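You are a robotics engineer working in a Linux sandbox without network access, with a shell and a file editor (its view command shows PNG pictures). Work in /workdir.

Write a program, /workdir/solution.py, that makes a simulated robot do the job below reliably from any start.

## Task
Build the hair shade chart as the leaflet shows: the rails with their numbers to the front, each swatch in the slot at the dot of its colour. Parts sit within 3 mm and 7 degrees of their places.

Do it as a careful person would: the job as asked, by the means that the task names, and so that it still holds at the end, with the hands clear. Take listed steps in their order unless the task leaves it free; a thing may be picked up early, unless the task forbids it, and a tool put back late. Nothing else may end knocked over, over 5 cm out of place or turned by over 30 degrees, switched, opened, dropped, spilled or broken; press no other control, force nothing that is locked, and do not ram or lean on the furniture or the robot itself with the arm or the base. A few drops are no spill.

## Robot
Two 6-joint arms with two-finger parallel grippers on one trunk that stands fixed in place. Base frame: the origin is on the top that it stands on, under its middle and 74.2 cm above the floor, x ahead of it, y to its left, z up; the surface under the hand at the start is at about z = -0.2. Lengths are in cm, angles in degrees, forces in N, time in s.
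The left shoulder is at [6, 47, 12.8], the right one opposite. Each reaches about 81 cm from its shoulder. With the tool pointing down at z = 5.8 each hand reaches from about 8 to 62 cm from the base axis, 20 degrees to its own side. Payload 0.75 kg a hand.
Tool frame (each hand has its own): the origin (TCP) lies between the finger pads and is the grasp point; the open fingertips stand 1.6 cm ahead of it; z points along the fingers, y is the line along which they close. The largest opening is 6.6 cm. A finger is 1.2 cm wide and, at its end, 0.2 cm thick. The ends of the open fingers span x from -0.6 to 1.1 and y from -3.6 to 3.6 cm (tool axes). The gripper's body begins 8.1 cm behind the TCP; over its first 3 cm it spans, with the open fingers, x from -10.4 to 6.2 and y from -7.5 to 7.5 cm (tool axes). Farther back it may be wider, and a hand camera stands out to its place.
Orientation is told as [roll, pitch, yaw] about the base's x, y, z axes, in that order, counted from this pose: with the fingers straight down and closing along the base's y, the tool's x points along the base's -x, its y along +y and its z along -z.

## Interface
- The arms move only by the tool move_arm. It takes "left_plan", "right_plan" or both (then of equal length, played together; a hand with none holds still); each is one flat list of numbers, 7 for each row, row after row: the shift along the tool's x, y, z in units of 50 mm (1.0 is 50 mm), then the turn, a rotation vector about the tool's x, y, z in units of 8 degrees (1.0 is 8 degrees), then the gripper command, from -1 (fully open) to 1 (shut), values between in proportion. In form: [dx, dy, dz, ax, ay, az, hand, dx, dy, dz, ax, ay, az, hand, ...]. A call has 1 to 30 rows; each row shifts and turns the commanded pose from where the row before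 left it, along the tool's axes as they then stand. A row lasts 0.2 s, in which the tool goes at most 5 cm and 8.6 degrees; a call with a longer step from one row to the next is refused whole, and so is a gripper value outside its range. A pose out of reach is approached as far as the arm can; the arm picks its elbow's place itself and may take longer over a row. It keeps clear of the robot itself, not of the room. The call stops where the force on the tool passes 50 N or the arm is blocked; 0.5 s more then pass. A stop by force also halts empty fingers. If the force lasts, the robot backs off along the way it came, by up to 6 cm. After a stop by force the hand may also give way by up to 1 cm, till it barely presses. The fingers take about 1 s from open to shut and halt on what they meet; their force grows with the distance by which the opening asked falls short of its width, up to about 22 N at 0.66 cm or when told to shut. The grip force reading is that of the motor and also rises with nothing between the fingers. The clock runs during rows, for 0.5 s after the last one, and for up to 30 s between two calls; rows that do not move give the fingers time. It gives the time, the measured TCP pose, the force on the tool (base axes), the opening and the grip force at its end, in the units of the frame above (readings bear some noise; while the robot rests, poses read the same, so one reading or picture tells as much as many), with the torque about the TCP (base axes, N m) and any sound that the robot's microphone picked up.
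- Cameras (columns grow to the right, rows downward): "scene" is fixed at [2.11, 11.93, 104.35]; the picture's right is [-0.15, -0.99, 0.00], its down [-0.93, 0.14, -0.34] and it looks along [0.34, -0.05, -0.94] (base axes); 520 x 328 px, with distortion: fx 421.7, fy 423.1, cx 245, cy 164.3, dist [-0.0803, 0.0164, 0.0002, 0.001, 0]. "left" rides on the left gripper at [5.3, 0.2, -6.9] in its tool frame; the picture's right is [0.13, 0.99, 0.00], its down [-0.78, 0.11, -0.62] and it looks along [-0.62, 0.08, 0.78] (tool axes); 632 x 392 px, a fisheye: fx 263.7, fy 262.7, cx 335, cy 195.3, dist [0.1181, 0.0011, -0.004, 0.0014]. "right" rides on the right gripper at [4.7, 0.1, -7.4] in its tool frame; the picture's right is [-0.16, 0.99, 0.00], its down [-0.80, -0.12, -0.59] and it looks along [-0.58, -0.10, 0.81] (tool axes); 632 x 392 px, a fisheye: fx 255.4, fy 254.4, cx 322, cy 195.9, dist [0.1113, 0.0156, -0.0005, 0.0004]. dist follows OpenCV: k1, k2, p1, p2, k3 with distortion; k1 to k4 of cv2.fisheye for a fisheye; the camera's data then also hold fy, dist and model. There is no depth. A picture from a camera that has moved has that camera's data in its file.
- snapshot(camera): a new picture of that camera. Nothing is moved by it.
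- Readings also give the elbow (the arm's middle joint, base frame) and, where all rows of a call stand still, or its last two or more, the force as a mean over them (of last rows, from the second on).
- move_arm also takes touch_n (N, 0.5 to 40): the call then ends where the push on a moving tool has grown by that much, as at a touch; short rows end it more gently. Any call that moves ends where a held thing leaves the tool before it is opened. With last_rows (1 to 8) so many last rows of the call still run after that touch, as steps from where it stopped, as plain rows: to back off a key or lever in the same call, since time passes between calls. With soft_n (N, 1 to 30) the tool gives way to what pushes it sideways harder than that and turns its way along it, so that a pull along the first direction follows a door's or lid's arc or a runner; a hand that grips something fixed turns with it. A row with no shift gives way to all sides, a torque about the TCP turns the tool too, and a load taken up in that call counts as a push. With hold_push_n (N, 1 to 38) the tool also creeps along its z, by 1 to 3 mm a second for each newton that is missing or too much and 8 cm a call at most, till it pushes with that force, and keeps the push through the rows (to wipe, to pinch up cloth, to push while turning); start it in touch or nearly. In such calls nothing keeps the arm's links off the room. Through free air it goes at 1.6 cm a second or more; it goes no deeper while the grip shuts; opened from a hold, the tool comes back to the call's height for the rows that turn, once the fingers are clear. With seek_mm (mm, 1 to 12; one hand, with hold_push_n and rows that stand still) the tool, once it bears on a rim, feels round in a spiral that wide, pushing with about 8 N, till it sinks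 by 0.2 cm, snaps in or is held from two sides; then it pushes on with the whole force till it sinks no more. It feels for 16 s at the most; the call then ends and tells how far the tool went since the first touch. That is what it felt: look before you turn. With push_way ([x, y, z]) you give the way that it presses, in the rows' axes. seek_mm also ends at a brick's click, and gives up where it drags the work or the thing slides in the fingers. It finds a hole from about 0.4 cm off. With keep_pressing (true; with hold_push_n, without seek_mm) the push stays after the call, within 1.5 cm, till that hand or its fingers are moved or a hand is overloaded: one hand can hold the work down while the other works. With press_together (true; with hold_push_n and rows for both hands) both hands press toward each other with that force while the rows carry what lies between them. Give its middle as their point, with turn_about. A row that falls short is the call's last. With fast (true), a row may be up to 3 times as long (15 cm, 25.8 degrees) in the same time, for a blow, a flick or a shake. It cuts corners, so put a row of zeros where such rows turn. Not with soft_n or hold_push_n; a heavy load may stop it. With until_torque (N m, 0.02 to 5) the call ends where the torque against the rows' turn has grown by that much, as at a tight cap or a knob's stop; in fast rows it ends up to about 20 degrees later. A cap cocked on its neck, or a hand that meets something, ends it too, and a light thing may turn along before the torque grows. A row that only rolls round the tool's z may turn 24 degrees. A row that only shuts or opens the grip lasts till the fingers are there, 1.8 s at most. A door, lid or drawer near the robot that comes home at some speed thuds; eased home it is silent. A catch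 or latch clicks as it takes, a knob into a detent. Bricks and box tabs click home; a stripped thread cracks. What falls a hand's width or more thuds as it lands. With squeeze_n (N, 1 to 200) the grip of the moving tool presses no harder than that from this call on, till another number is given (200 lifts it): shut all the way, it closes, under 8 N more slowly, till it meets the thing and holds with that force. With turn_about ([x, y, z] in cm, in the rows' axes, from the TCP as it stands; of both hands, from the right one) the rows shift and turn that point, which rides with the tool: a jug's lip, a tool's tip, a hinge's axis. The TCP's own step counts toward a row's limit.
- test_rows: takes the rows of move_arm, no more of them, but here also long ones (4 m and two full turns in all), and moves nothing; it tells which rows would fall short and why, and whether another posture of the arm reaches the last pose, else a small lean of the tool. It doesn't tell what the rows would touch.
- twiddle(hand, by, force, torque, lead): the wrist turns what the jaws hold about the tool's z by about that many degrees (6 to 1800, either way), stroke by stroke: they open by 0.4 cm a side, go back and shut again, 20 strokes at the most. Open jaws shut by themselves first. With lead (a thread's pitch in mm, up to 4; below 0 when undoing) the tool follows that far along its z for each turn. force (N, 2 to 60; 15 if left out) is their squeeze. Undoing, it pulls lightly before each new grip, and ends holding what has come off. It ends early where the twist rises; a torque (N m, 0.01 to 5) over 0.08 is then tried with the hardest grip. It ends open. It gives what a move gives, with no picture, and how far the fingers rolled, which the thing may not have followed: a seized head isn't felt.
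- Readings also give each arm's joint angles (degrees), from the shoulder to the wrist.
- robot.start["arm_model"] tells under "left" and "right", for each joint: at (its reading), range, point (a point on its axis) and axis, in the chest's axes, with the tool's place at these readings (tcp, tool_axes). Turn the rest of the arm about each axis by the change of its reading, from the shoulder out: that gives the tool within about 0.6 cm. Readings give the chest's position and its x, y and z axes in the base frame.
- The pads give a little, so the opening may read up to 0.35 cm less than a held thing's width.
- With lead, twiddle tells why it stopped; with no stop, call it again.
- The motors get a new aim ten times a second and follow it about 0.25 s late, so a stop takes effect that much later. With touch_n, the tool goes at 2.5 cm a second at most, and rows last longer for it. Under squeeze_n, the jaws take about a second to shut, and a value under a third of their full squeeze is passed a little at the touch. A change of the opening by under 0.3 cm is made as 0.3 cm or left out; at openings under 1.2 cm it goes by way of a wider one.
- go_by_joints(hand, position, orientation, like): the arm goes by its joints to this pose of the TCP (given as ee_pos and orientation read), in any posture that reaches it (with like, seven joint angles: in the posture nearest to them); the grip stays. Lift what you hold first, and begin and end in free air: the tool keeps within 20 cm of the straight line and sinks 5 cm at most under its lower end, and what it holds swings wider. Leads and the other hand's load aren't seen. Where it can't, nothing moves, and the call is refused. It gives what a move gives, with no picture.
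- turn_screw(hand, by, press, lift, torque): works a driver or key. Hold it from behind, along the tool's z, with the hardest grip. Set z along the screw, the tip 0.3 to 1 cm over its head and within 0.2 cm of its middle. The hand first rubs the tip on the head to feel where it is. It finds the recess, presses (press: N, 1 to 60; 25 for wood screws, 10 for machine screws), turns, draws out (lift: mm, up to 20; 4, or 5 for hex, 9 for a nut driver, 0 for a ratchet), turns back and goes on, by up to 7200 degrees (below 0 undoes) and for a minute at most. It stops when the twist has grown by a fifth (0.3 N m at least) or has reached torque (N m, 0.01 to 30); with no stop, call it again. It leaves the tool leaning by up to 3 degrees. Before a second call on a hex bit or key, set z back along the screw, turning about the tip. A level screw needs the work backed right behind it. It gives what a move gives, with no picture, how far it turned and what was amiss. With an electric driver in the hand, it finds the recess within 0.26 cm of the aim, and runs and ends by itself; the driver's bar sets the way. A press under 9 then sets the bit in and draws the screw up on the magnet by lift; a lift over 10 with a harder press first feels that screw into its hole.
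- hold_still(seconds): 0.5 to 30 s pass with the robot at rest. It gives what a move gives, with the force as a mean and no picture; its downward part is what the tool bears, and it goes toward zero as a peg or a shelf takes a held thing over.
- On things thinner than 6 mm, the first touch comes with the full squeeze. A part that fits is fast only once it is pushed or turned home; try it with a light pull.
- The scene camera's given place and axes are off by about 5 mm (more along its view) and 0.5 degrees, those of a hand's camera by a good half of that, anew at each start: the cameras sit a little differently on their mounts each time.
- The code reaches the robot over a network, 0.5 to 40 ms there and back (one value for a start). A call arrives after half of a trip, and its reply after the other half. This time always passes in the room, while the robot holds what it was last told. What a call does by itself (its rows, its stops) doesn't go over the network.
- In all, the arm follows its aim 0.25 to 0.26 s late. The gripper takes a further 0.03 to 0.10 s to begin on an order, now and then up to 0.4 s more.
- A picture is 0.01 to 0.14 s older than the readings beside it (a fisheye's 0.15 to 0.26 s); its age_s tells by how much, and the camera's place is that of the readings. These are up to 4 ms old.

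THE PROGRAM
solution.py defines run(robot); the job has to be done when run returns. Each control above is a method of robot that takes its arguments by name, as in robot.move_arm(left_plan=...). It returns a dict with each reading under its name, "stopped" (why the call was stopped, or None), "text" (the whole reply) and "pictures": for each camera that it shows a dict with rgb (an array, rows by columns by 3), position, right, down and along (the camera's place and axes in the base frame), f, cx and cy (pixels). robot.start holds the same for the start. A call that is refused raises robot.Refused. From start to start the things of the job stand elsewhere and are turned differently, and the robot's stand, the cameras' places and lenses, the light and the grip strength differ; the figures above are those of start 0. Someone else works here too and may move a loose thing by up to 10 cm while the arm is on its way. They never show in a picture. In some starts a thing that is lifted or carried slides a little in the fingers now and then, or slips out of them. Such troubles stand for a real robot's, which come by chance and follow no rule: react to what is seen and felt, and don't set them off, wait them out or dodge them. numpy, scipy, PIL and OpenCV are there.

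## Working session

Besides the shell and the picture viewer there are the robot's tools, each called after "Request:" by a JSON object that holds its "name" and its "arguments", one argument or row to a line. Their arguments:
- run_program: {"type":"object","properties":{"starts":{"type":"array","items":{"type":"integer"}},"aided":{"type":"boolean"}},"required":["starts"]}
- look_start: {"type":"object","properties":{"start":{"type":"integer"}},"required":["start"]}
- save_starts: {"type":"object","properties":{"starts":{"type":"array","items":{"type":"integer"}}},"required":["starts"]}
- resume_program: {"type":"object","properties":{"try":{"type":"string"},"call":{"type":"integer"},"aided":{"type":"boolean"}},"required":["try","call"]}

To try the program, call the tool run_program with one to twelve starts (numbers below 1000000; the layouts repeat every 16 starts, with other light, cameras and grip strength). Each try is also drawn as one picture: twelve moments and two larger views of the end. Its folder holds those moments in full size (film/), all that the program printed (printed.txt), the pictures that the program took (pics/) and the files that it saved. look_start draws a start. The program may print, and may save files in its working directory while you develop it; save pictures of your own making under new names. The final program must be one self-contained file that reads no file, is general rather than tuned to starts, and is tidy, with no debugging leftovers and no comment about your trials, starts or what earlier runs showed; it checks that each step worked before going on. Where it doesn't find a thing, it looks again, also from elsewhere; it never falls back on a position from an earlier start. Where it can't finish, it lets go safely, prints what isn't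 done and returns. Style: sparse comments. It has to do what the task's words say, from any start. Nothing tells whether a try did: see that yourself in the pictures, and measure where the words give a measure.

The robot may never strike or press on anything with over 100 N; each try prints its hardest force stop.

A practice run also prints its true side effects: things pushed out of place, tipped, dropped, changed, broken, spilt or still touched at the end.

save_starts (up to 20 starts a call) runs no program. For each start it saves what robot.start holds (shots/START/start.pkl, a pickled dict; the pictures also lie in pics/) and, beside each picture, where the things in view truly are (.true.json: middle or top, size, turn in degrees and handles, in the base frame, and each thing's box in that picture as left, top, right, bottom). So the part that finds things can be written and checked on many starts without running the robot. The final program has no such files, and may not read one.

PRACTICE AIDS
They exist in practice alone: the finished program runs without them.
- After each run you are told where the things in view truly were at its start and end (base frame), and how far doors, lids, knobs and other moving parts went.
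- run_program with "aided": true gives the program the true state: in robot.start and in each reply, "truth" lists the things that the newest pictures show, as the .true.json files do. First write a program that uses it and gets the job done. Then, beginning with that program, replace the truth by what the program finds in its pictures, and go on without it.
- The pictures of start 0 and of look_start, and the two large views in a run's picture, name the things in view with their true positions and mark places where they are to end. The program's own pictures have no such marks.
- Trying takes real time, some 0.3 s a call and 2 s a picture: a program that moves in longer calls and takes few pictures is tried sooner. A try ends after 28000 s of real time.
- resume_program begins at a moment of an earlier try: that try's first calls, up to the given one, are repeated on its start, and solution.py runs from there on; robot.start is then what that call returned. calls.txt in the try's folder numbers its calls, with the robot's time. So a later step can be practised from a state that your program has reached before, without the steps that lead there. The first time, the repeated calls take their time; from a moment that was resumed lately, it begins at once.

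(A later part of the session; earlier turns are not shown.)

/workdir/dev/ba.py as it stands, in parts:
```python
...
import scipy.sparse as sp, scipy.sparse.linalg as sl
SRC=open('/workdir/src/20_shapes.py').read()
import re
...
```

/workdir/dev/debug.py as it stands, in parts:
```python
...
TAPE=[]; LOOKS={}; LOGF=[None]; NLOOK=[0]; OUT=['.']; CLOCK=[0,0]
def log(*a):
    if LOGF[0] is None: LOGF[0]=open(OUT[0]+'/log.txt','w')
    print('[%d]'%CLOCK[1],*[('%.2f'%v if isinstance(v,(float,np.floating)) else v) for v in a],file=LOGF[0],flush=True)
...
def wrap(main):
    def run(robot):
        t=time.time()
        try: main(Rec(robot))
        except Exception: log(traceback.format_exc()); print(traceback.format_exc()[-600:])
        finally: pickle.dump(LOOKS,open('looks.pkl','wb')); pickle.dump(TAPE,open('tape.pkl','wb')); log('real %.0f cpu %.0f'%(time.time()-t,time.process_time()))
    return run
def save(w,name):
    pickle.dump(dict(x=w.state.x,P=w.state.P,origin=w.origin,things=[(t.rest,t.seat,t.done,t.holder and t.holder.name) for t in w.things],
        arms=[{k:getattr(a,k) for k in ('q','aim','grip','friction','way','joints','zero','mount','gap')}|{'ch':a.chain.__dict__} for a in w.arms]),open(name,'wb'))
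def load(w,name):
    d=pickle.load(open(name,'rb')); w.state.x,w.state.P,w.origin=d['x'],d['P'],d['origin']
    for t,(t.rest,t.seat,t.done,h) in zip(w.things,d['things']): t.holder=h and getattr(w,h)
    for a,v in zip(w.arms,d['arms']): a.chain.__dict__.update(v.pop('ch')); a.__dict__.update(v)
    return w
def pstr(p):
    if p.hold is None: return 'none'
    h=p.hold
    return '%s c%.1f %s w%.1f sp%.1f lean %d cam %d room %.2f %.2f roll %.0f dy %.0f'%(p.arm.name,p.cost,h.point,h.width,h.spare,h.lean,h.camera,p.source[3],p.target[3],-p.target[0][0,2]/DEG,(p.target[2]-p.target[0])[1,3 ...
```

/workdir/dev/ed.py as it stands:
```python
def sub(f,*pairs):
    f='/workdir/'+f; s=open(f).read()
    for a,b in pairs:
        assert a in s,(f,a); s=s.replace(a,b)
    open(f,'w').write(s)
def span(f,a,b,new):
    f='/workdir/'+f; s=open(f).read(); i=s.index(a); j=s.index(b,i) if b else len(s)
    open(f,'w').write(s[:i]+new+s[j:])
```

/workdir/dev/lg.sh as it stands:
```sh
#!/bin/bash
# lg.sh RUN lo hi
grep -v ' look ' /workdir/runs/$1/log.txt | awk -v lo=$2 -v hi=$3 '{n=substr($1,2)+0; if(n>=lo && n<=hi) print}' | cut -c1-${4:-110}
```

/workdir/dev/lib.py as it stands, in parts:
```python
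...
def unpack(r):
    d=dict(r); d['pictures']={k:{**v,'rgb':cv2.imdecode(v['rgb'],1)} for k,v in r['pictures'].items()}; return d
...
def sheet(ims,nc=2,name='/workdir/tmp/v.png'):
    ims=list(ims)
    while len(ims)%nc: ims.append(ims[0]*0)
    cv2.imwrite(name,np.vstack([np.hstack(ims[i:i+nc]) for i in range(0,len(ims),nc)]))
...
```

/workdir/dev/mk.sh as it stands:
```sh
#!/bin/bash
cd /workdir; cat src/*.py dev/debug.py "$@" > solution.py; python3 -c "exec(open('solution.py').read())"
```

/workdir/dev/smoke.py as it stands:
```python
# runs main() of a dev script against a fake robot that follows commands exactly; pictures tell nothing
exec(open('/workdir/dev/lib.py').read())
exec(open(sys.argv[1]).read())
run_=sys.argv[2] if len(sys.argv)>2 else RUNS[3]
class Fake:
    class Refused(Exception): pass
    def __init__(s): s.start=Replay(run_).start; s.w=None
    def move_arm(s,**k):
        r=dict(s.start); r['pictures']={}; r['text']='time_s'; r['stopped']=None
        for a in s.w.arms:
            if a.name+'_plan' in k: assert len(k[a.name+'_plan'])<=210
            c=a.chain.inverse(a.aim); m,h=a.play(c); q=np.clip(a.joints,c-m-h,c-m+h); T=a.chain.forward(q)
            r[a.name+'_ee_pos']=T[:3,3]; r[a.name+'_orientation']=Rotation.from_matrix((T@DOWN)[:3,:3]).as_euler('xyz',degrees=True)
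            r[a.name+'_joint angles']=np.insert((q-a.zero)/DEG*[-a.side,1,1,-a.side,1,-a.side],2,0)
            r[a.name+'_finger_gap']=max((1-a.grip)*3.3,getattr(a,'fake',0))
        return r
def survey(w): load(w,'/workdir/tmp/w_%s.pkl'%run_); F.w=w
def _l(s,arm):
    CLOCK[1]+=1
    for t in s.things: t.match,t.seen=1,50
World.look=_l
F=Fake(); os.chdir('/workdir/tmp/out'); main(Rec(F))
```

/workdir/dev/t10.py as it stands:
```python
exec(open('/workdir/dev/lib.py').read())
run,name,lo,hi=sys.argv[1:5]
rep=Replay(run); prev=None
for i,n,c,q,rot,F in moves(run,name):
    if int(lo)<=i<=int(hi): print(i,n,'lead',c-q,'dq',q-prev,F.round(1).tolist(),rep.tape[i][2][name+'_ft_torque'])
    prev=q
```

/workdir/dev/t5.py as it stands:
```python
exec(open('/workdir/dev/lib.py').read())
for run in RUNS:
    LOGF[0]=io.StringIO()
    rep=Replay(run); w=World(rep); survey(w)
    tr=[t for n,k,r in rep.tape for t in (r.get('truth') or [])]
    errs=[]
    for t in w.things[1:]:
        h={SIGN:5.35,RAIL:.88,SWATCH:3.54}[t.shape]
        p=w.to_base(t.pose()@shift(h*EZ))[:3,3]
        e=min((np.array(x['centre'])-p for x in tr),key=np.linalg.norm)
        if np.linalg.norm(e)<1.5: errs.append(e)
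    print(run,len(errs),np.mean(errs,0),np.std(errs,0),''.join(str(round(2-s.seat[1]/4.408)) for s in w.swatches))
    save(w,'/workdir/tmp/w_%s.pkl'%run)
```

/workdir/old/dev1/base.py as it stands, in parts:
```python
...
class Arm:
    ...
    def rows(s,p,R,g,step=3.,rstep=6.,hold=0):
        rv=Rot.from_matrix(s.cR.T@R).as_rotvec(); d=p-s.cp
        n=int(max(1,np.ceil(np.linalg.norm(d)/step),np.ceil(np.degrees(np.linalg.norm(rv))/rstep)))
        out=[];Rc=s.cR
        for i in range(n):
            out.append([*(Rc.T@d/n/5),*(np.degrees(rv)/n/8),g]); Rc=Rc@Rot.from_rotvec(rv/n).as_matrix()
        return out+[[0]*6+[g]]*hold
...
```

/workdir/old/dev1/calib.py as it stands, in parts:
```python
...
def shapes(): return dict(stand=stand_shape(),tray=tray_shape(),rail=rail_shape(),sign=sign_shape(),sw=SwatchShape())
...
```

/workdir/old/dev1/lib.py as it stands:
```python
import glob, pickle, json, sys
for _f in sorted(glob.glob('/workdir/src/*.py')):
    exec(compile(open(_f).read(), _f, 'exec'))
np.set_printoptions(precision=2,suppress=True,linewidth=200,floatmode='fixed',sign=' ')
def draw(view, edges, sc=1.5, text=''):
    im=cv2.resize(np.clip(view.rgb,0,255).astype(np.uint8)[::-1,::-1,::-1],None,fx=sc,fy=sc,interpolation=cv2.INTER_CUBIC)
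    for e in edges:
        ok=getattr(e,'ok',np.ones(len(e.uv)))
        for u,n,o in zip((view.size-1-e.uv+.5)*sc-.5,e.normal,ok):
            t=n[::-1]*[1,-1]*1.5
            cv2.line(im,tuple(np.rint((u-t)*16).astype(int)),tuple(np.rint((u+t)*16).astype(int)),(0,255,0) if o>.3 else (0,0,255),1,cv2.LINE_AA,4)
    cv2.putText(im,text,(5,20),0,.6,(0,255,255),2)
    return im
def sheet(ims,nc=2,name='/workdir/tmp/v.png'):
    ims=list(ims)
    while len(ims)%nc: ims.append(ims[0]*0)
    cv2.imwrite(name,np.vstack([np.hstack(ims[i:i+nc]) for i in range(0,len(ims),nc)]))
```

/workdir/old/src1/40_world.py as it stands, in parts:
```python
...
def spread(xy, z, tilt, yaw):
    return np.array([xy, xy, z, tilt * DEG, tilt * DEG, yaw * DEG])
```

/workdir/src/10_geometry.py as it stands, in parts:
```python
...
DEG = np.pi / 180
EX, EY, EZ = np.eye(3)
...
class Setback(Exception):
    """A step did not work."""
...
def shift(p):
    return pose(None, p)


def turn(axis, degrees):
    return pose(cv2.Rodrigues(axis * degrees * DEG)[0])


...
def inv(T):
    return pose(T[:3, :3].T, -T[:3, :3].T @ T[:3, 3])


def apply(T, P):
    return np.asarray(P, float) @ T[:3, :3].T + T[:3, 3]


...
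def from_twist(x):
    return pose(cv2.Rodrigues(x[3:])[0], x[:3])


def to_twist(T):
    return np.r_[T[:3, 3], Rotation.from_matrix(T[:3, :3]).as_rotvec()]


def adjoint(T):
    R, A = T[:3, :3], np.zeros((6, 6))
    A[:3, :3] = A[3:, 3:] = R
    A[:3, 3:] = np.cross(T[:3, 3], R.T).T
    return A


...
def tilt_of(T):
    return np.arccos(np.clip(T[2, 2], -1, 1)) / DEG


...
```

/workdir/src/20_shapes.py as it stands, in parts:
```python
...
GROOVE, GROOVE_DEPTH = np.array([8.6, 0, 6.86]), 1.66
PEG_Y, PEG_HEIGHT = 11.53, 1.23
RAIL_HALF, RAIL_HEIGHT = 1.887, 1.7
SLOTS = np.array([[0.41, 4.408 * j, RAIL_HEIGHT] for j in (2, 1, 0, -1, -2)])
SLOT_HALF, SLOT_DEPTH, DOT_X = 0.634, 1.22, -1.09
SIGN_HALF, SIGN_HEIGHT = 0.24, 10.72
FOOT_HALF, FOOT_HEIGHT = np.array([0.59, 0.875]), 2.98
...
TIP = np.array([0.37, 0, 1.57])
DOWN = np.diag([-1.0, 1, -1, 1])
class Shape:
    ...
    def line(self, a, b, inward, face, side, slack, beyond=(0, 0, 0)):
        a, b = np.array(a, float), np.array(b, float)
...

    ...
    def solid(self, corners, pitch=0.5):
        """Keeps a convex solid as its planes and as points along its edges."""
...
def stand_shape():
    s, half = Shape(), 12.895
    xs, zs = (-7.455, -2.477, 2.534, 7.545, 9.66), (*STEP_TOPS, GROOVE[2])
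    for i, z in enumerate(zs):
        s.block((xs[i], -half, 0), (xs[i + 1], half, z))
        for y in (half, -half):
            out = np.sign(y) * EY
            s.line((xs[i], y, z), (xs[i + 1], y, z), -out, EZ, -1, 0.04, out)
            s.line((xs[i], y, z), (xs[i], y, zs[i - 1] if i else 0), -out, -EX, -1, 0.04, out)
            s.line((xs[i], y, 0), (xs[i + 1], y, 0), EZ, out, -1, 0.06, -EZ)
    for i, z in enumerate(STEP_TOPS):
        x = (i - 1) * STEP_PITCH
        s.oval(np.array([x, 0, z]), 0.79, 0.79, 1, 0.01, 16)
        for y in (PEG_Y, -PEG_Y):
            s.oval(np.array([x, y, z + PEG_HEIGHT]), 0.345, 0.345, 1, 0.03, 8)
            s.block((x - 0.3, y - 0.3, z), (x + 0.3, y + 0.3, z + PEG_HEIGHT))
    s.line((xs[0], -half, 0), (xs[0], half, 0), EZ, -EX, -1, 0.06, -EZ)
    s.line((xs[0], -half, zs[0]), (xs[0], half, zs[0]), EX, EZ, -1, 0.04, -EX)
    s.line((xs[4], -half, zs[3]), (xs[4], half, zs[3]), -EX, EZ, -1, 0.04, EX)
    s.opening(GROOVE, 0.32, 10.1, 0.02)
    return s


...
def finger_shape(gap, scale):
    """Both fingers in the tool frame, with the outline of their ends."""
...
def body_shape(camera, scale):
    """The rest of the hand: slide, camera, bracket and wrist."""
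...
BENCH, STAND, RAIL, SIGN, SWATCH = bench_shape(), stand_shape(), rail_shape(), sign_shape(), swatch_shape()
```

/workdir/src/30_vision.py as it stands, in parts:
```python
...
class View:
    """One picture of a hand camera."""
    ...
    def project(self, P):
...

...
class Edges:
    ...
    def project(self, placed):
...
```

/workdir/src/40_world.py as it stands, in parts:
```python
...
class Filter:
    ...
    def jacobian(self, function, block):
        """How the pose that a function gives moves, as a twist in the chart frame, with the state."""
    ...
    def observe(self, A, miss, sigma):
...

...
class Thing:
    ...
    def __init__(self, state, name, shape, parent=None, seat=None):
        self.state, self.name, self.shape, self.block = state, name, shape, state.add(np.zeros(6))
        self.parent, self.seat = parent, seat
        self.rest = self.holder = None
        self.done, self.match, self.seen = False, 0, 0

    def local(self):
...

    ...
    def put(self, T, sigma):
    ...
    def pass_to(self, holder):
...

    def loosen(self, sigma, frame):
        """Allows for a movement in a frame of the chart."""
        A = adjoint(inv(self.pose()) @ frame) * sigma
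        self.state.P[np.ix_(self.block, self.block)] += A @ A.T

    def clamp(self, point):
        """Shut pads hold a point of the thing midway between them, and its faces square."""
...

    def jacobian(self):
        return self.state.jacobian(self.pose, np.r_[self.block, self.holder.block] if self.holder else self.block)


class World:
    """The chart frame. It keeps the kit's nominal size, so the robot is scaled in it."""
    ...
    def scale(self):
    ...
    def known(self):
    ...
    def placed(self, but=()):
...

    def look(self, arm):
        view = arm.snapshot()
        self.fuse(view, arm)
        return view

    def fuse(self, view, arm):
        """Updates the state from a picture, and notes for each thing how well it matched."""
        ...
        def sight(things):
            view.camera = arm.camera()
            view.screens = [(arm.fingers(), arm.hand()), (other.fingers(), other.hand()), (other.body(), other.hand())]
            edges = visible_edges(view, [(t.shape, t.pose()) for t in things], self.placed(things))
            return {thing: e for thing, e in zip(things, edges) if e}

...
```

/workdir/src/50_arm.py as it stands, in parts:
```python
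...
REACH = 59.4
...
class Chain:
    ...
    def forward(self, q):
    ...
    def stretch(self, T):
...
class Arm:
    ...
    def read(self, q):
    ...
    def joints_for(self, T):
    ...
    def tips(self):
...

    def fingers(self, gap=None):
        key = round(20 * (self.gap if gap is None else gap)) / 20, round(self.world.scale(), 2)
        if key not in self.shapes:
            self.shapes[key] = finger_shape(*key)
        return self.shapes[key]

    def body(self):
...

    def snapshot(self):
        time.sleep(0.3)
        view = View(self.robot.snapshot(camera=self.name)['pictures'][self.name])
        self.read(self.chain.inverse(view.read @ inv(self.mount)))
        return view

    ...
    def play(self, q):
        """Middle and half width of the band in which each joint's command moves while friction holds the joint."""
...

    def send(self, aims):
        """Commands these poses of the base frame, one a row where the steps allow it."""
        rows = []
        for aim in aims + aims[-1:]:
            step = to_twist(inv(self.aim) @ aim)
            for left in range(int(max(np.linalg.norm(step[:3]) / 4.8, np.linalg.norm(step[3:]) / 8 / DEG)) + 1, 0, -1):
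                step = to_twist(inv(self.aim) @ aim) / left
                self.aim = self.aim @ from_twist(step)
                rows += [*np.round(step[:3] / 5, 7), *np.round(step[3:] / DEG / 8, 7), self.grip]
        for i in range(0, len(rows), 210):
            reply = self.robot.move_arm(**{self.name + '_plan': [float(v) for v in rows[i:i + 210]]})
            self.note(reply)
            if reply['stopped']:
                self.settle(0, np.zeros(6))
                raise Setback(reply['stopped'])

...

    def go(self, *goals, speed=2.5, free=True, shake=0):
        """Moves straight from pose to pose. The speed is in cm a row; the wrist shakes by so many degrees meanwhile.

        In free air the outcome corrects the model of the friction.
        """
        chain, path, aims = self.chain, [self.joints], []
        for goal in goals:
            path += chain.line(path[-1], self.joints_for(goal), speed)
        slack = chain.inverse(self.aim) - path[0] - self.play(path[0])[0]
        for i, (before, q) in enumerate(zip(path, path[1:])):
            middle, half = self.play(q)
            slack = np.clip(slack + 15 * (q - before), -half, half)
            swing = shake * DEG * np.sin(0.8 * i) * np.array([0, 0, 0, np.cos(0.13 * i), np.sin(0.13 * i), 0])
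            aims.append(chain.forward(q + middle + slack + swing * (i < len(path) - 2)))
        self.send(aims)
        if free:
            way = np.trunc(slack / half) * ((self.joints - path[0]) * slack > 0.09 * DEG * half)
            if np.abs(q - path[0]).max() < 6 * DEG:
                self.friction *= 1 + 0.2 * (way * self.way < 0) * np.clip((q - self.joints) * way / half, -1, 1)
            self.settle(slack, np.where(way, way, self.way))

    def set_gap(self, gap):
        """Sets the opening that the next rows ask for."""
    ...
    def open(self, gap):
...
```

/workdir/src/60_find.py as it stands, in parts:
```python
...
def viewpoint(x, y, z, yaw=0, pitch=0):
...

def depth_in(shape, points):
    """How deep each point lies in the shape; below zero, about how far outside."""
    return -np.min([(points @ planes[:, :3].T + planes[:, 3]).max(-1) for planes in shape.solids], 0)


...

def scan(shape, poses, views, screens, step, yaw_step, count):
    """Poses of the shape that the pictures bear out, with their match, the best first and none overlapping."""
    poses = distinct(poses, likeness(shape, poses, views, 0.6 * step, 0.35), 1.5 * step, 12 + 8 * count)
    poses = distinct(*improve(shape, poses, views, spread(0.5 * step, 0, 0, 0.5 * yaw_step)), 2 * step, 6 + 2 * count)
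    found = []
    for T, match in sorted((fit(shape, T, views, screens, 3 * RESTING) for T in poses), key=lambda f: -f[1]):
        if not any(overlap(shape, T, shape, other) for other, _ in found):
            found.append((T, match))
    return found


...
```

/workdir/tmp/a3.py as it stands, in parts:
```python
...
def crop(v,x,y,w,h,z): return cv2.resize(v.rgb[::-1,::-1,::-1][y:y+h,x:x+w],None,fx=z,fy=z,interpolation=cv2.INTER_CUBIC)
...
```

```bash
cd /workdir && export OMP_NUM_THREADS=1 && python3 dev/t10.py 015_start7 left 64 74; dev/lg.sh 015_start7 62 71 | grep -v see;  python3 dev/t10.py 015_start5 right 120 131; dev/lg.sh 015_start2 52 112 130| grep -E 'first|second|=='
```

```text
65 6 lead [-0.47 -2.83  0.85 -0.09 -0.41 -0.03] dq [-0.04  0.25  0.21 -0.06 -0.65 -0.13] [2.5, -6.6, -0.9] [0.04, 0.0, 0.05]
66 30 lead [-0.35 -2.10  0.12  0.23  0.60 -0.01] dq [-0.13 -0.88  2.99  0.50 -2.24  0.54] [1.5, -5.1, -2.5] [-0.21, -0.02, 0.1]
67 5 lead [-0.39 -2.11 -0.25 -0.29  0.24  0.32] dq [ 0.03  0.01  0.45 -0.40 -0.35 -0.32] [2.4, -2.3, -3.0] [-0.09, -0.11, 0.23]
69 30 lead [ 0.02 -2.39  0.06  0.32  0.45 -0.18] dq [ 0.20 -1.18  3.29 -0.01 -2.93  0.82] [2.3, -5.8, -3.6] [-0.24, 0.0, 0.01]
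70 20 lead [-0.27 -2.10 -0.18  0.19 -0.24 -0.26] dq [ 0.39 -0.66  1.40 -1.00 -1.30  0.18] [1.6, -2.4, -1.8] [0.0, 0.05, -0.06]
72 6 lead [-0.32 -2.56 -0.81 -0.08 -0.04 -0.09] dq [-0.16 -0.97 -1.80  0.09  3.06 -0.04] [-0.2, -0.1, -3.5] [-0.05, 0.01, -0.03]
74 13 lead [-0.36 -0.46 -1.36  0.15  0.45 -0.34] dq [-0.20  3.51 -6.81  0.37  4.72 -1.53] [-2.2, 6.4, -1.4] [-0.03, 0.0, -0.05]
[62] == rail [-0.09  0.07  0.00] 1.20
[64]   hover [ 0.00 -0.05  0.88] [-0.04 -0.09  2.16] [3.2, -0.1, 0.1] [-1.8, 5.5, -1.8] [-0.03, 0.02, 0.0]
[65]   hover [ 0.06 -0.14  0.55] [-0.00 -0.17  1.71] [2.9, -0.1, 0.1] [2.5, -6.6, -0.9] [0.04, 0.0, 0.05]
[68]   first [-0.18  0.16 -0.23] [-0.16  0.15  0.49] [1.8, -0.2, -0.1] [2.4, -2.3, -3.0] [-0.09, -0.11, 0.23]
[71]   second [-0.34  0.43 -0.75] [ 0.22  0.42 -0.36] [1.0, 0.1, -1.4] [1.6, -2.4, -1.8] [0.0, 0.05, -0.06]
[71] OK
120 26 lead [ 0.18 -2.01 -0.29  0.18 -0.06  0.16] dq [  2.14  -6.63  13.60  -5.74 -15.84   3.05] [2.2, 3.4, -0.2] [-0.08, -0.01, -0.01]
122 6 lead [ 0.22 -0.51 -0.15 -0.05 -0.26  0.14] dq [ 0.12  0.35  0.94 -0.08 -1.47  0.57] [-0.1, -1.3, 3.0] [-0.07, 0.01, 0.03]
123 17 lead [ 0.39 -2.14  0.26  0.21  0.33  0.15] dq [ 0.24 -1.09  2.37 -0.43 -2.00  0.53] [4.9, 8.0, -1.9] [0.13, -0.12, 0.08]
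124 24 lead [-0.20 -0.54 -1.13  0.09  0.23 -0.48] dq [ -2.37   8.27 -14.24   6.18  15.99  -3.81] [-1.2, -3.6, 0.1] [0.03, -0.05, -0.03]
126 7 lead [-0.22 -2.08 -1.09  0.37  0.30 -0.21] dq [-0.05 -1.24 -2.97 -0.26  3.92  0.61] [0.0, 0.5, -1.3] [0.05, 0.04, 0.01]
127 26 lead [ 0.05 -2.08 -0.23  0.20  0.00  0.02] dq [  2.22  -6.14  13.66  -5.50 -16.46   2.23] [1.3, 3.2, -0.4] [-0.02, 0.0, 0.05]
129 6 lead [-0.33 -0.42 -0.28  0.08  0.14  0.20] dq [-0.13  0.44  0.78 -0.23 -1.56  0.51] [0.7, 0.1, 1.9] [-0.07, 0.02, 0.0]
130 17 lead [ 0.17 -2.01  0.05  0.09  0.27  0.20] dq [ 0.32 -1.14  2.47 -0.18 -1.54  0.54] [3.0, 6.9, -1.2] [0.05, -0.03, 0.02]
131 24 lead [-0.27 -0.51 -1.24  0.18  0.36 -0.30] dq [ -2.36   8.02 -13.65   5.90  15.54  -3.80] [-2.8, -4.5, -1.4] [-0.02, -0.04, -0.04]
[56]   first [-0.03  0.01 -0.46] [ 0.01 -0.00  0.30] [1.9, -0.1, -0.1] [1.8, 0.0, -1.2] [0.0, -0.06, 0.2]
[59]   second [-0.01  0.04 -0.66] [ 0.10  0.03 -0.66] [0.0, -0.1, -0.3] [2.3, -5.0, -0.9] [0.01, 0.02, 0.01]
[61] == rail [-0.03  0.03  0.00] 1.20
[66]   first [-0.08  0.07 -0.45] [ 0.26  0.06  0.25] [1.7, -0.2, -0.8] [-0.4, 0.2, -1.3] [-0.02, -0.06, -0.05]
[69]   second [-0.03  0.13 -0.72] [ 0.07  0.12 -0.33] [0.9, -0.0, -0.3] [1.4, -1.3, -2.3] [0.03, -0.03, -0.05]
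[71] == rail [-0.00  0.02  0.00] 0.60
[76]   first [-0.14  0.11 -0.73] [-0.32  0.09  0.24] [2.4, -0.0, 0.4] [-1.4, 1.9, -0.7] [-0.09, 0.01, -0.05]
[79]   second [-0.03  0.11 -1.05] [ 0.04  0.08  0.15] [3.0, -0.1, -0.2] [2.0, -3.3, -1.2] [-0.01, -0.06, 0.0]
[81] == rail [-0.02  0.07  0.00] 1.20
[86]   first [-0.13  0.06 -0.57] [-0.29  0.04  0.23] [2.0, 0.1, 0.4] [1.2, -1.5, 0.3] [0.06, 0.05, 0.03]
[89]   second [-0.17  0.16 -0.97] [ 0.11  0.16 -0.64] [0.8, 0.0, -0.7] [1.4, -2.6, -2.1] [0.01, -0.02, 0.04]
[91] == rail [-0.06 -0.07  0.00] 0.60
[96]   first [ 0.11 -0.06  0.26] [-0.07 -0.06  0.23] [-0.1, -0.3, 0.5] [-0.4, 3.0, 3.2] [-0.04, -0.03, -0.03]
[98]   second [ 0.11 -0.28  0.30] [ 0.10 -0.28  0.22] [-0.2, -1.8, 0.0] [-0.1, -0.6, 12.1] [0.13, 0.01, 0.04]
[100] == rail [-0.00  0.00  0.00] 1.20
[106]   first [-0.08  0.13 -0.62] [ 0.18  0.13 -0.12] [1.3, 1.3, -0.6] [0.0, -0.9, 0.1] [-0.07, 0.03, -0.09]
[109]   second [-0.20  0.17 -0.56] [ 0.13  0.17 -0.64] [-0.2, -0.0, -0.8] [2.1, -1.2, -2.3] [-0.1, -0.04, -0.23]
```

```bash
cd /workdir && export OMP_NUM_THREADS=1 && cat > dev/crop.py <<'EOF'
# crop.py RUN x y z half zoom calls...
exec(open('/workdir/dev/lib.py').read())
run=sys.argv[1]; P=np.array(sys.argv[2:5],float); h=int(sys.argv[5]); z=int(sys.argv[6])
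tape=pickle.load(open(f'/workdir/runs/{run}/tape.pkl','rb')); L=pickle.load(open(f'/workdir/runs/{run}/looks.pkl','rb')); ims=[]
for n in map(int,sys.argv[7:]):
    l=L[n]; v=View(unpack(tape[n][2])['pictures'][l['arm']]); uv=v.project(apply(inv(l['camera']),P))
    im=cv2.getRectSubPix(v.rgb,(2*h,2*h),tuple(map(float,uv)))[::-1,::-1,::-1]
    ims.append(cv2.resize(255*(im/255)**.7,None,fx=z,fy=z,interpolation=cv2.INTER_CUBIC))
sheet(ims,min(3,len(ims)))
EOF
python3 dev/crop.py 014_start3 -5 -11.5 2.6 35 6 51 96 98 49 187 75
```

```text
Traceback (most recent call last):
  File "/workdir/dev/crop.py", line 6, in <module>
    l=L[n]; v=View(unpack(tape[n][2])['pictures'][l['arm']]); uv=v.project(apply(inv(l['camera']),P))
      ~^^^
KeyError: 51
```

View /workdir/tmp/v.png

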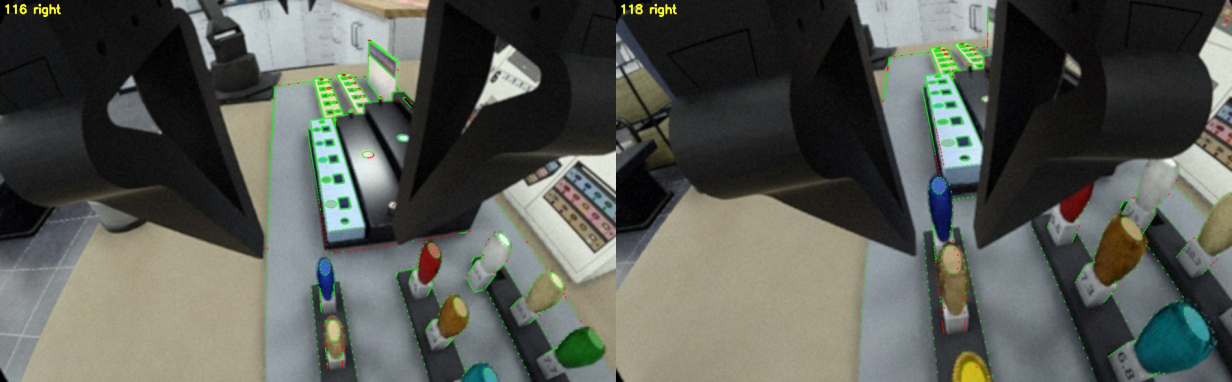

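```bash
cd /workdir && export OMP_NUM_THREADS=1 && python3 dev/crop.py 014_start1 -2.5 -11.5 3.6 52 6 49 51 && echo ok
```

```text
ok[ WARN:0@0.344] global loadsave.cpp:1063 imwrite_ Unsupported depth image for selected encoder is fallbacked to CV_8U.
```

View /workdir/tmp/v.png

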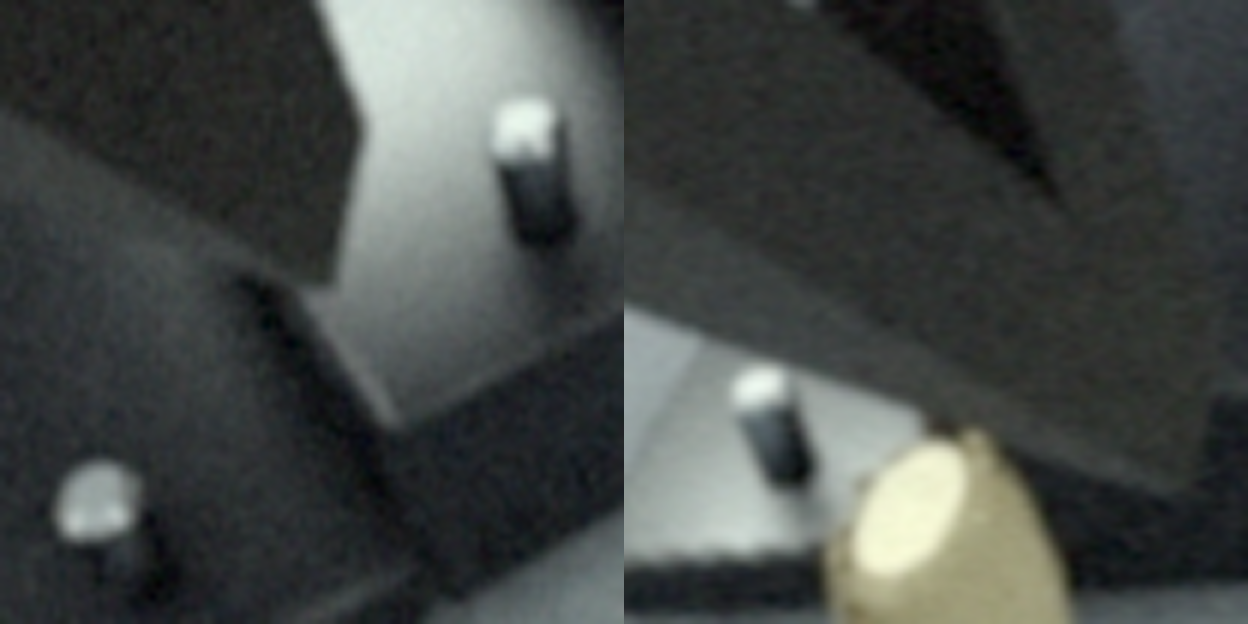

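```bash
cd /workdir && export OMP_NUM_THREADS=1 && cat > src/70_plan.py <<'EOF'
# ---------------------------------------------------------------- planning


class Solids:
    """Shapes at their poses, for telling how near they come to others."""

    def __init__(self, placed):
        self.points = [apply(T, frame) for shape, T in placed for frame in shape.frames]
        self.planes = [planes @ inv(T) for shape, T in placed for planes in shape.solids]
        self.lo, self.hi = np.array([(P.min(0), P.max(0)) for P in self.points]).transpose(1, 0, 2)

    def room(self, placed, most=1.2):
        other = Solids(placed)
        gaps = np.maximum(self.lo[:, None] - other.hi, other.lo - self.hi[:, None]).max(2)
        for i, j in zip(*np.nonzero(gaps < most)):
            if gaps[i, j] < most:
                pairs = (self.points[i], other.planes[j]), (other.points[j], self.planes[i])
                most = min(most, max(gaps[i, j], min(outside(*pair).min() for pair in pairs)))
        return most


class Hold:
    """A way to hold a part. In the grip's frame the fingers close along x and lean along y, away from their arm.

    The camera rides on the arm's side if camera is 1, and on the other one if it is -1.
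    """

    def __init__(self, grip, width, spare, lean, camera, cost):
        self.grip, self.width, self.gap, self.lean, self.camera, self.cost = grip, width, width + spare, lean, camera, cost

    def hand(self, arm, T):
        return (T @ self.grip @ turn(EX, -arm.side * self.lean) @ turn(EZ, -90 * arm.side * self.camera) @ DOWN
                @ shift(-TIP * arm.world.scale()))

    def depth(self, shape, T):
        """How far the fingertips reach below the part's top."""
        return apply(T, np.vstack(shape.frames))[:, 2].max() - (T @ self.grip)[2, 3]


def holds_for(shape):
    if shape is SIGN:
        return [Hold(shift((0, y, SIGN_HEIGHT - 2)), 2 * SIGN_HALF, 2.0, lean, camera, abs(lean - 5) / 15 + y / 3 - camera / 2)
                for y, lean, camera in product((0, 2, 4, 6), (0, 10, 18, 25, 32, 40), (1, -1))]
    if shape is RAIL:
        wall = SLOTS[0, 0] - SLOT_HALF + RAIL_HALF
        ways = list(product((0, SLOTS[1, 1]), (0, 6, 12, 20), (1, -1)))
        return ([Hold(shift((0, y, 0.7)), 2 * RAIL_HALF, 0.8, lean, camera, lean / 15 + y / 3 - camera / 2)
                 for y, lean, camera in ways]
                + [Hold(shift((wall / 2 - RAIL_HALF, y - lean / 90, 0.85 + lean / 70)), wall, 0.8, lean, camera,
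                        lean / 10 + y / 3 - camera / 2) for y, lean, camera in ways])
    return [Hold(shift(z * EZ), 2 * FOOT_HALF[0], spare, lean, camera, abs(lean - 10) / 20 + z / 2 - spare - camera)
            for z, spare, lean, camera in product((2.1, 4.6), (1.0, 0.6), (-10, 0, 10, 18, 25, 32), (1, -1))]


class Fit:
    """How a kind of part goes home.

    Slanted by a roll and a pitch, it lands with its first lead point near the mouth, is drawn to a stop and is then
    levelled, keeping one of the rolls. The mouth lies rim above the seat.
    """

    def __init__(self, leads, rim, slant, rolls, landing, stop, swing, aim):
        self.leads, self.rim, self.slant, self.rolls = np.array(leads), rim, slant, rolls
        self.landing, self.stop, self.swing, self.aim = np.array(landing), np.array(stop), swing, aim

    def pose(self, home, aside, height, slant):
        lead = self.leads[0]
        return home @ shift(lead + (*aside, self.rim + height)) @ turn(EY, -slant[0]) @ turn(EX, slant[1]) @ shift(-lead)

    def depth(self, roll):
        return min(self.rim - 0.25, 0.1 + 5 / (roll + 1))

    def miss(self, thing):
        """Where the lead points are, counted from their mouths."""
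        return apply(inv(thing.home()) @ thing.pose(), self.leads) - self.leads - self.rim * EZ


def fit_of(shape, arm):
    s = arm.side
    if shape is SIGN:
        return Fit([-10 * s * EY, 10 * s * EY], GROOVE_DEPTH, (0, 4 * s), (0,), (0, 0.7 * s), (0, -0.25 * s), 0.12, 0.05)
    if shape is RAIL:
        return Fit([-PEG_Y * s * EY, PEG_Y * s * EY], 1.42, (0, 3 * s), (0, 3, 6), (0, 0), (0, 0), 0.1, 0.08)
    return Fit([(-FOOT_HALF[0], FOOT_HALF[1] * s, 0)], SLOT_DEPTH, (8, -6 * s), (0, 3, 5, 7, 9), (0.3, -0.35 * s),
               (-0.3, 0.3 * s), 0, 0.15)


def reaches(arm, hand):
    q = arm.joints_for(hand)
    return (arm.chain.stretch(arm.chain.forward(q)) < REACH and abs(q[5]) < 168 * DEG and 15 * DEG < q[4] < 122 * DEG
            and abs(q[3]) < 100 * DEG)


def approach_cost(arm, shape, hold, poses, obstacles):
    """How tight it is for the hand at these poses of a part and on the way up from the first."""
    rise = hold.depth(shape, poses[0]) + 1.5
    hands = [hold.hand(arm, T) for T in poses + [shift(z * EZ) @ poses[0] for z in (1.2, 2.5, rise)]]
    if not all(reaches(arm, hand) for hand in hands):
        return np.inf
    room = obstacles.room(sum((arm.parts(hand, hold.gap) for hand in hands), []), 0.5)
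    return 25 * (0.5 - room) ** 2 + 30 * max(0, 0.05 - room)


class Plan:
    def __init__(self, cost, arm=None, hold=None, spot=None, roll=0):
        self.cost, self.arm, self.hold, self.spot, self.roll = cost, arm, hold, spot, roll


def plan_carry(world, arm, thing, source, spot=None):
    """The best way for an arm to bring a part from a pose to its home, or else to a spot on the mat."""
    obstacles, best, ends = Solids(world.placed([thing])), Plan(np.inf), [(0, [spot])]
    if spot is None:
        fit, home = fit_of(thing.shape, arm), thing.home()
        ends = [(roll, [fit.pose(home, (0, 0), -fit.depth(roll), (roll, 0)),
                        fit.pose(home, fit.landing, -0.3, (max(roll, fit.slant[0]), fit.slant[1]))]) for roll in fit.rolls]
    for hold in sorted(holds_for(thing.shape), key=lambda hold: hold.cost):
        if hold.cost >= best.cost:
            break
        first = hold.cost + approach_cost(arm, thing.shape, hold, [source], obstacles)
        for roll, poses in ends:
            if first + roll / 5 < best.cost:
                cost = first + roll / 5 + approach_cost(arm, thing.shape, hold, poses, obstacles)
                best = min(best, Plan(cost, arm, hold, spot, roll), key=lambda plan: plan.cost)
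    return best


def plan_step(world, thing):
    """The next carry for a part: home if an arm can do that well, or else to a spot for the other arm."""
    source = thing.pose()
    arms = [arm for arm in world.arms if arm.side * source[1, 3] > -13]
    best = min((plan_carry(world, arm, thing, source) for arm in arms), key=lambda plan: plan.cost)
    if best.cost > 3.5 and thing.shape is SWATCH:
        obstacles = Solids(world.placed([thing]))
        for spot in (shift((-11.5, y, 0)) for y in (-2, -8, 4)):
            if obstacles.room([(thing.shape, spot)]) > 1:
                plan = min((plan_carry(world, arm, thing, source, spot) for arm in arms), key=lambda plan: plan.cost)
                plan.cost += 3.5 + min(plan_carry(world, arm, thing, spot).cost for arm in world.arms)
                return min(best, plan, key=lambda plan: plan.cost)
    return best


def raised(hand, height):
    return shift(max(0, height - apply(hand, TIP)[2]) * EZ) @ hand


def route(world, arm, goal):
    """The stops of a low way to a pose on which the hand and its load keep clear of everything."""
    start, other = arm.hand(), world.other(arm)
    load = [thing for thing in world.things if thing.holder is arm]
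    obstacles, tried = Solids(world.placed(load) + other.parts(other.hand())), []
    for height in np.arange(min(max(apply(start, TIP)[2], apply(goal, TIP)[2]), 21), 27, 2.5):
        for via in ((), (-3, 14 * arm.side), (-2, 27 * arm.side)):
            stops = [raised(start, height), raised(goal, height)]
            if via:
                stops[1:1] = [pose(stop[:3, :3], (*via, stop[2, 3])) for stop in stops]
            path = arm.path(stops[1:], 2.0, arm.joints_for(stops[0]))
            room = obstacles.room([part for hand in map(arm.hand, path) for part in
                                   arm.parts(hand) + [(thing.shape, hand @ thing.local()) for thing in load]])
            if room > 1:
                return stops + [goal]
            tried.append((room, stops))
    return max(tried, key=lambda trial: trial[0])[1] + [goal]


EOF
cat > src/80_job.py <<'EOF'
# ---------------------------------------------------------------- handling

NUDGED = spread(0.15, 0.02, 1.5, 3)
SLID = np.array([0.06, 0.01, 0.06, 0.7 * DEG, 2.5 * DEG, 0.2 * DEG])


def travel(world, arm, goal):
    arm.go(*route(world, arm, goal))


def park(world, arm):
    goal = viewpoint(-8, 36 * arm.side, 20, -70 * arm.side)
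    if np.linalg.norm((goal - arm.hand())[:3, 3]) > 3:
        travel(world, arm, goal)


def bring(thing, *poses, speed=0.5, free=True):
    thing.holder.go(*[T @ inv(thing.local()) for T in poses], speed=speed, free=free)


def holding(arm, hold):
    return abs(arm.gap * arm.world.scale() + 0.1 - hold.width) < 0.15 + 0.15 * hold.width


def watch(world, thing, hold):
    """Sees how the part lies in the fingers now."""
    arm = thing.holder
    if not holding(arm, hold):
        raise Setback('it slipped from the fingers')
    world.loosen([thing], SLID, arm.tips())
    view = world.look(arm)
    if thing.match < 0.5:
        world.loosen([thing], SLID * (10, 1, 10, 3, 6, 1), arm.tips())
        world.fuse(view, arm)


def take(world, plan, thing):
    arm, hold = plan.arm, plan.hold
    depth = hold.depth(thing.shape, thing.pose())
    arm.set_gap(hold.gap + 1)
    travel(world, arm, hold.hand(arm, shift((depth + 1.5) * EZ) @ thing.pose()))
    world.look(arm)
    if thing.match < 0.5:
        raise Setback('it is not where it was')
    arm.set_gap(hold.gap)
    for height in (depth + 0.4, min(0.6 * depth, 1), 0):
        arm.go(hold.hand(arm, shift(height * EZ) @ thing.pose()), speed=0.5)
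    arm.open(0)
    if not holding(arm, hold):
        raise Setback('the fingers missed it')
    world.loosen([thing], NUDGED, shift(thing.pose()[:3, 3]))
    world.look(arm)
    thing.pass_to(arm)
    thing.clamp(hold.grip)
    bring(thing, shift(2.8 * EZ) @ thing.pose())
    watch(world, thing, hold)


def release(world, plan, thing, rest):
    """Lets go of a part that should come to rest at this pose, and withdraws the hand."""
    arm = plan.arm
    rise = plan.hold.depth(thing.shape, thing.pose()) + 1.5
    arm.open(plan.hold.gap)
    thing.put(rest, spread(0.1, 0.3, 1.5, 1.5))
    arm.go(shift(rise * EZ) @ arm.hand(), speed=0.8)
    world.look(arm)


def set_down(world, plan, thing):
    travel(world, plan.arm, shift(2 * EZ) @ plan.spot @ inv(thing.local()))
    watch(world, thing, plan.hold)
    bring(thing, shift(0.5 * EZ) @ plan.spot)
    bring(thing, shift(-0.08 * EZ) @ plan.spot, speed=0.2, free=False)
    release(world, plan, thing, plan.spot)


def swinging(thing, first, last, reach, count):
    """Poses from first to last between which the wrist swings the part to and fro along x."""
    arm, poses = thing.holder, []
    wrist = apply(inv(thing.local()), arm.chain.wrist * arm.world.scale())
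    for i in range(count if reach else 0):
        swing = turn(EY, (-1) ** i * reach / wrist[2] / DEG)
        poses.append(first @ from_twist(to_twist(inv(first) @ last) * (i + 1) / count) @ shift(wrist) @ swing @ shift(-wrist))
    return poses + [last]


def engage(world, plan, thing, fit, attempt):
    """One go at getting all the lead points through their mouths."""
    slant = max(plan.roll, fit.slant[0]), fit.slant[1]
    swing = fit.swing * min(1 + attempt / 2, 2)

    def at(aside, height, tilt=slant):
        return fit.pose(thing.home(), aside, height, tilt)

    def push(*poses, speed):
        bring(thing, *poses, speed=speed, free=False)
        world.loosen(world.family(world.stand), spread(0.06, 0, 0, 0.25), world.stand.pose())
        world.loosen(world.family(thing.parent), spread(0.02, 0, 0, 0.1), thing.parent.pose())

    for height in (0.6, 0.4, 0.3, 0.25):
        bring(thing, at(fit.landing, height))
        if np.abs(fit.miss(thing)[0, :2] - fit.landing).max() < fit.aim:
            break
    push(*swinging(thing, at(fit.landing, 0.2), at(fit.landing, -0.3), swing, 6),
         at(fit.stop * (1 + attempt / 5), -0.55), at(fit.stop / 3, -0.8), speed=0.2)
    if len(fit.leads) > 1:
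        watch(world, thing, plan.hold)
        if fit.miss(thing)[0, 2] > -0.15:
            return False
    aside = np.clip(fit.miss(thing)[0, :2], -np.abs(fit.stop), np.abs(fit.stop))
    push(*swinging(thing, at(aside, -0.8), at(aside, -fit.depth(plan.roll), (plan.roll, 0)), swing, 6), speed=0.4)
    watch(world, thing, plan.hold)
    return fit.miss(thing)[:, 2].max() < -0.33


def insert(world, plan, thing):
    arm, fit = plan.arm, fit_of(thing.shape, plan.arm)

    def above():
        return fit.pose(thing.home(), fit.landing, 1.3, (max(plan.roll, fit.slant[0]), fit.slant[1]))

    travel(world, arm, above() @ inv(thing.local()))
    for attempt in range(6):
        watch(world, thing, plan.hold)
        if engage(world, plan, thing, fit, attempt):
            thing.mounted = True
            return release(world, plan, thing, thing.home())
        bring(thing, shift((0.6 - fit.miss(thing)[:, 2].min()) * EZ) @ thing.pose(), above())
    raise Setback('it does not go in')


def at_home(thing):
    off = inv(thing.home()) @ thing.pose()
    return np.linalg.norm(off[:3, 3]) < 0.25 and np.linalg.norm(to_twist(off)[3:]) < 5 * DEG


def carry(world, plan, thing):
    park(world, world.other(plan.arm))
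    take(world, plan, thing)
    (insert if plan.spot is None else set_down)(world, plan, thing)


def install(world, thing):
    for _ in range(3):
        carry(world, plan_step(world, thing), thing)
        if thing.mounted:
            return


def build(world):
    survey(world)
    for thing in [world.sign] + world.rails:
        install(world, thing)
    for row in world.rows[::-1]:
        row = sorted(row, key=lambda swatch: -swatch.seat[1])
        far = 0
        while far < len(row) and plan_step(world, row[far]).spot is not None:
            far += 1
        for swatch in row[:far][::-1] + row[far:]:
            install(world, swatch)
    for arm in world.arms:
        park(world, arm)
EOF
python3 - <<'EOF'
exec(open('/workdir/dev/ed.py').read())
sub('src/20_shapes.py',('z + PEG_HEIGHT))','z + PEG_HEIGHT + 0.25))'))
span('src/40_world.py','    def loosen(self','    def jacobian(self):\n        return self.state','''    def clamp(self, grip):
        """Shut pads hold the grip's frame midway between them and square to them."""
        T = self.local() @ grip
        A = adjoint(shift(-T[:3, 3])) @ self.state.jacobian(self.local, self.block)
        self.state.observe(A[[1, 5]], [-T[1, 3], T[0, 0] / T[1, 0]], (0.04, 0.3 * DEG))

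''')
sub('src/40_world.py',('self.done, self.match','self.mounted, self.match'),('''    def look(self, arm):''','''    def family(self, parent):
        return [parent] + [kin for t in self.known() if t.mounted and t.parent is parent for kin in self.family(t)]

    def loosen(self, things, sigma, frame):
        """Allows for a common movement of some things, told in a frame of the chart."""
        A = np.vstack([adjoint(inv(thing.pose()) @ frame) * sigma for thing in things])
        block = np.concatenate([thing.block for thing in things])
        self.state.P[np.ix_(block, block)] += A @ A.T

    def look(self, arm):'''),
('[(arm.fingers(), arm.hand()), (other.fingers(), other.hand()), (other.body(), other.hand())]','arm.parts(arm.hand())[:1] + other.parts(other.hand())'))
span('src/50_arm.py','    def fingers(self','    def snapshot','''    def parts(self, hand, gap=None):
        """The shapes of the fingers and of the rest of the hand, at a pose."""
        key = round(20 * (self.gap if gap is None else gap)) / 20, round(self.world.scale(), 2)
        if key not in self.shapes:
            self.shapes[key] = finger_shape(*key), body_shape(self.mount[:3, 3], key[1])
        return [(shape, hand) for shape in self.shapes[key]]

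''')
span('src/50_arm.py','    def go(self','        slack = chain.inverse','''    def path(self, goals, speed, first):
        path = [first]
        for goal in goals:
            path += self.chain.line(path[-1], self.joints_for(goal), speed)
        return path

    def go(self, *goals, speed=2.5, free=True):
        """Moves straight from pose to pose, at so many cm a row. In free air the outcome corrects the friction."""
        chain, path, aims = self.chain, self.path(goals, speed, self.joints), []
''')
span('src/50_arm.py','        for i, (before, q) in','        if free:','''        for before, q in zip(path, path[1:]):
            middle, half = self.play(q)
            slack = np.clip(slack + 15 * (q - before), -half, half)
            aims.append(chain.forward(q + middle + slack))
        self.send(aims, **({'touch_n': 22} if speed < 0.6 else {}))
''')
sub('src/50_arm.py',('def send(self, aims):','def send(self, aims, **options):'),('rows[i:i + 210]]})','rows[i:i + 210]]}, **options)'))
span('src/60_find.py','def depth_in','def scan','''def outside(points, planes):
    """About how far each point lies outside a convex solid."""
    return (points @ planes[:, :3].T + planes[:, 3]).max(-1)


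def overlap(a, A, b, B):
    inner = apply(inv(B) @ A, np.vstack([0.7 * frame + 0.3 * frame.mean(0) for frame in a.frames]))
    return any(outside(inner, planes).min() < 0 for planes in b.solids)


''')
span('dev/debug.py','def pstr',None,'''def pstr(p):
    if p.hold is None: return 'none'
    h=p.hold
    return '%s c%.1f %s w%.1f sp%.1f lean %d cam %d roll %d %s'%(p.arm.name,p.cost,h.grip[:3,3].round(1).tolist(),h.width,h.gap-h.width,h.lean,h.camera,p.roll,'' if p.spot is None else 'spot %s tilt %d'%(p.spot[:3,3],tilt_of(p.spot)))
def tw(T): return to_twist(T)/[1,1,1,DEG,DEG,DEG]
def rel(arm, hold, T): return tw(inv(arm.hand() @ inv(hold.hand(arm, np.eye(4))) @ hold.grip) @ T @ hold.grip)
def around(name,before=None,after=None,owner=None):
    f=getattr(owner,name) if owner else globals()[name]
    def g(*a,**k):
        if before: before(*a,**k)
        r=f(*a,**k)
        if after: after(r,*a,**k)
        return r
    if owner: setattr(owner,name,g)
    else: globals()[name]=g
GO=[]
def _ago(r,a,*goals,speed=2.5,free=True):
    GO[-1].update(want=a.joints_for(goals[-1]),got=a.joints,speed=speed,free=free)
    t=[t for t in a.world.things if t.holder is a]
    tq=[x for x in TAPE[-5:] if x[0]=='move_arm'][-1][2][a.name+'_ft_torque']
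    m=t and fit_of(t[0].shape,a).miss(t[0])
    if t and abs(m).max()<4: log('  air ' if free else '  push',*m,a.force.tolist(),*([] if free else [tq]))
    elif speed<1: log('  go',(a.tips()-goals[-1]@shift(TIP*a.world.scale()))[:3,3],a.force.tolist())
around('go',lambda a,*g,**k:GO.append(dict(call=CLOCK[1],arm=a.name,start=a.joints,way=a.way,fr=a.friction.copy(),n=len(g))),_ago,Arm)
around('watch',None,lambda r,w,t,h:log('watch',t.holder.gap*w.scale(),t.match,rel(t.holder,h,t.pose())))
around('engage',None,lambda r,*a:log('IN' if r else 'OUT'))
around('carry',lambda w,p,t:(save(w,'w%d.pkl'%CLOCK[1]),log('=====',t.name,pstr(p))))
around('release',None,lambda r,w,p,t,rest:log('placed',t.match,tw(inv(rest)@t.pose()),'stand',tw(w.stand.pose())[[0,1,5]]))
''')
sub('dev/debug.py',('t.done','t.mounted'),("pickle.dump(TAPE,","pickle.dump(GO,open('go.pkl','wb')); pickle.dump(TAPE,"))
sub('dev/smoke.py',("F=Fake();","holding=lambda a,h:True\nF=Fake();"))
EOF
cat > dev/x4.py <<'EOF'
def main(robot): build(World(robot))
run=wrap(main)
EOF
bash dev/mk.sh dev/x4.py && python3 dev/t5.py && time python3 dev/smoke.py dev/x4.py 008_start1 > tmp/s.txt; grep -E '=====|OUT' tmp/s.txt; tail -16 tmp/s.txt
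```

```text
Traceback (most recent call last):
  File "/workdir/dev/t5.py", line 4, in <module>
    rep=Replay(run); w=World(rep); survey(w)
                                   ~~~~~~^^^
  File "/workdir/src/60_find.py", line 218, in survey
    views = tour(world, arm, stops)
  File "/workdir/src/60_find.py", line 198, in tour
    arm.go(viewpoint(*stop))
    ~~~~~~^^^^^^^^^^^^^^^^^^
  File "/workdir/dev/debug.py", line 64, in g
    if after: after(r,*a,**k)
              ~~~~~^^^^^^^^^^
  File "/workdir/dev/debug.py", line 72, in _ago
    tq=[x for x in TAPE[-5:] if x[0]=='move_arm'][-1][2][a.name+'_ft_torque']
       ~~~~~~~~~~~~~~~~~~~~~~~~~~~~~~~~~~~~~~~~~~^^^^
IndexError: list index out of range
grep: tmp/s.txt: No such file or directory
tail: cannot open 'tmp/s.txt' for reading: No such file or directory
```

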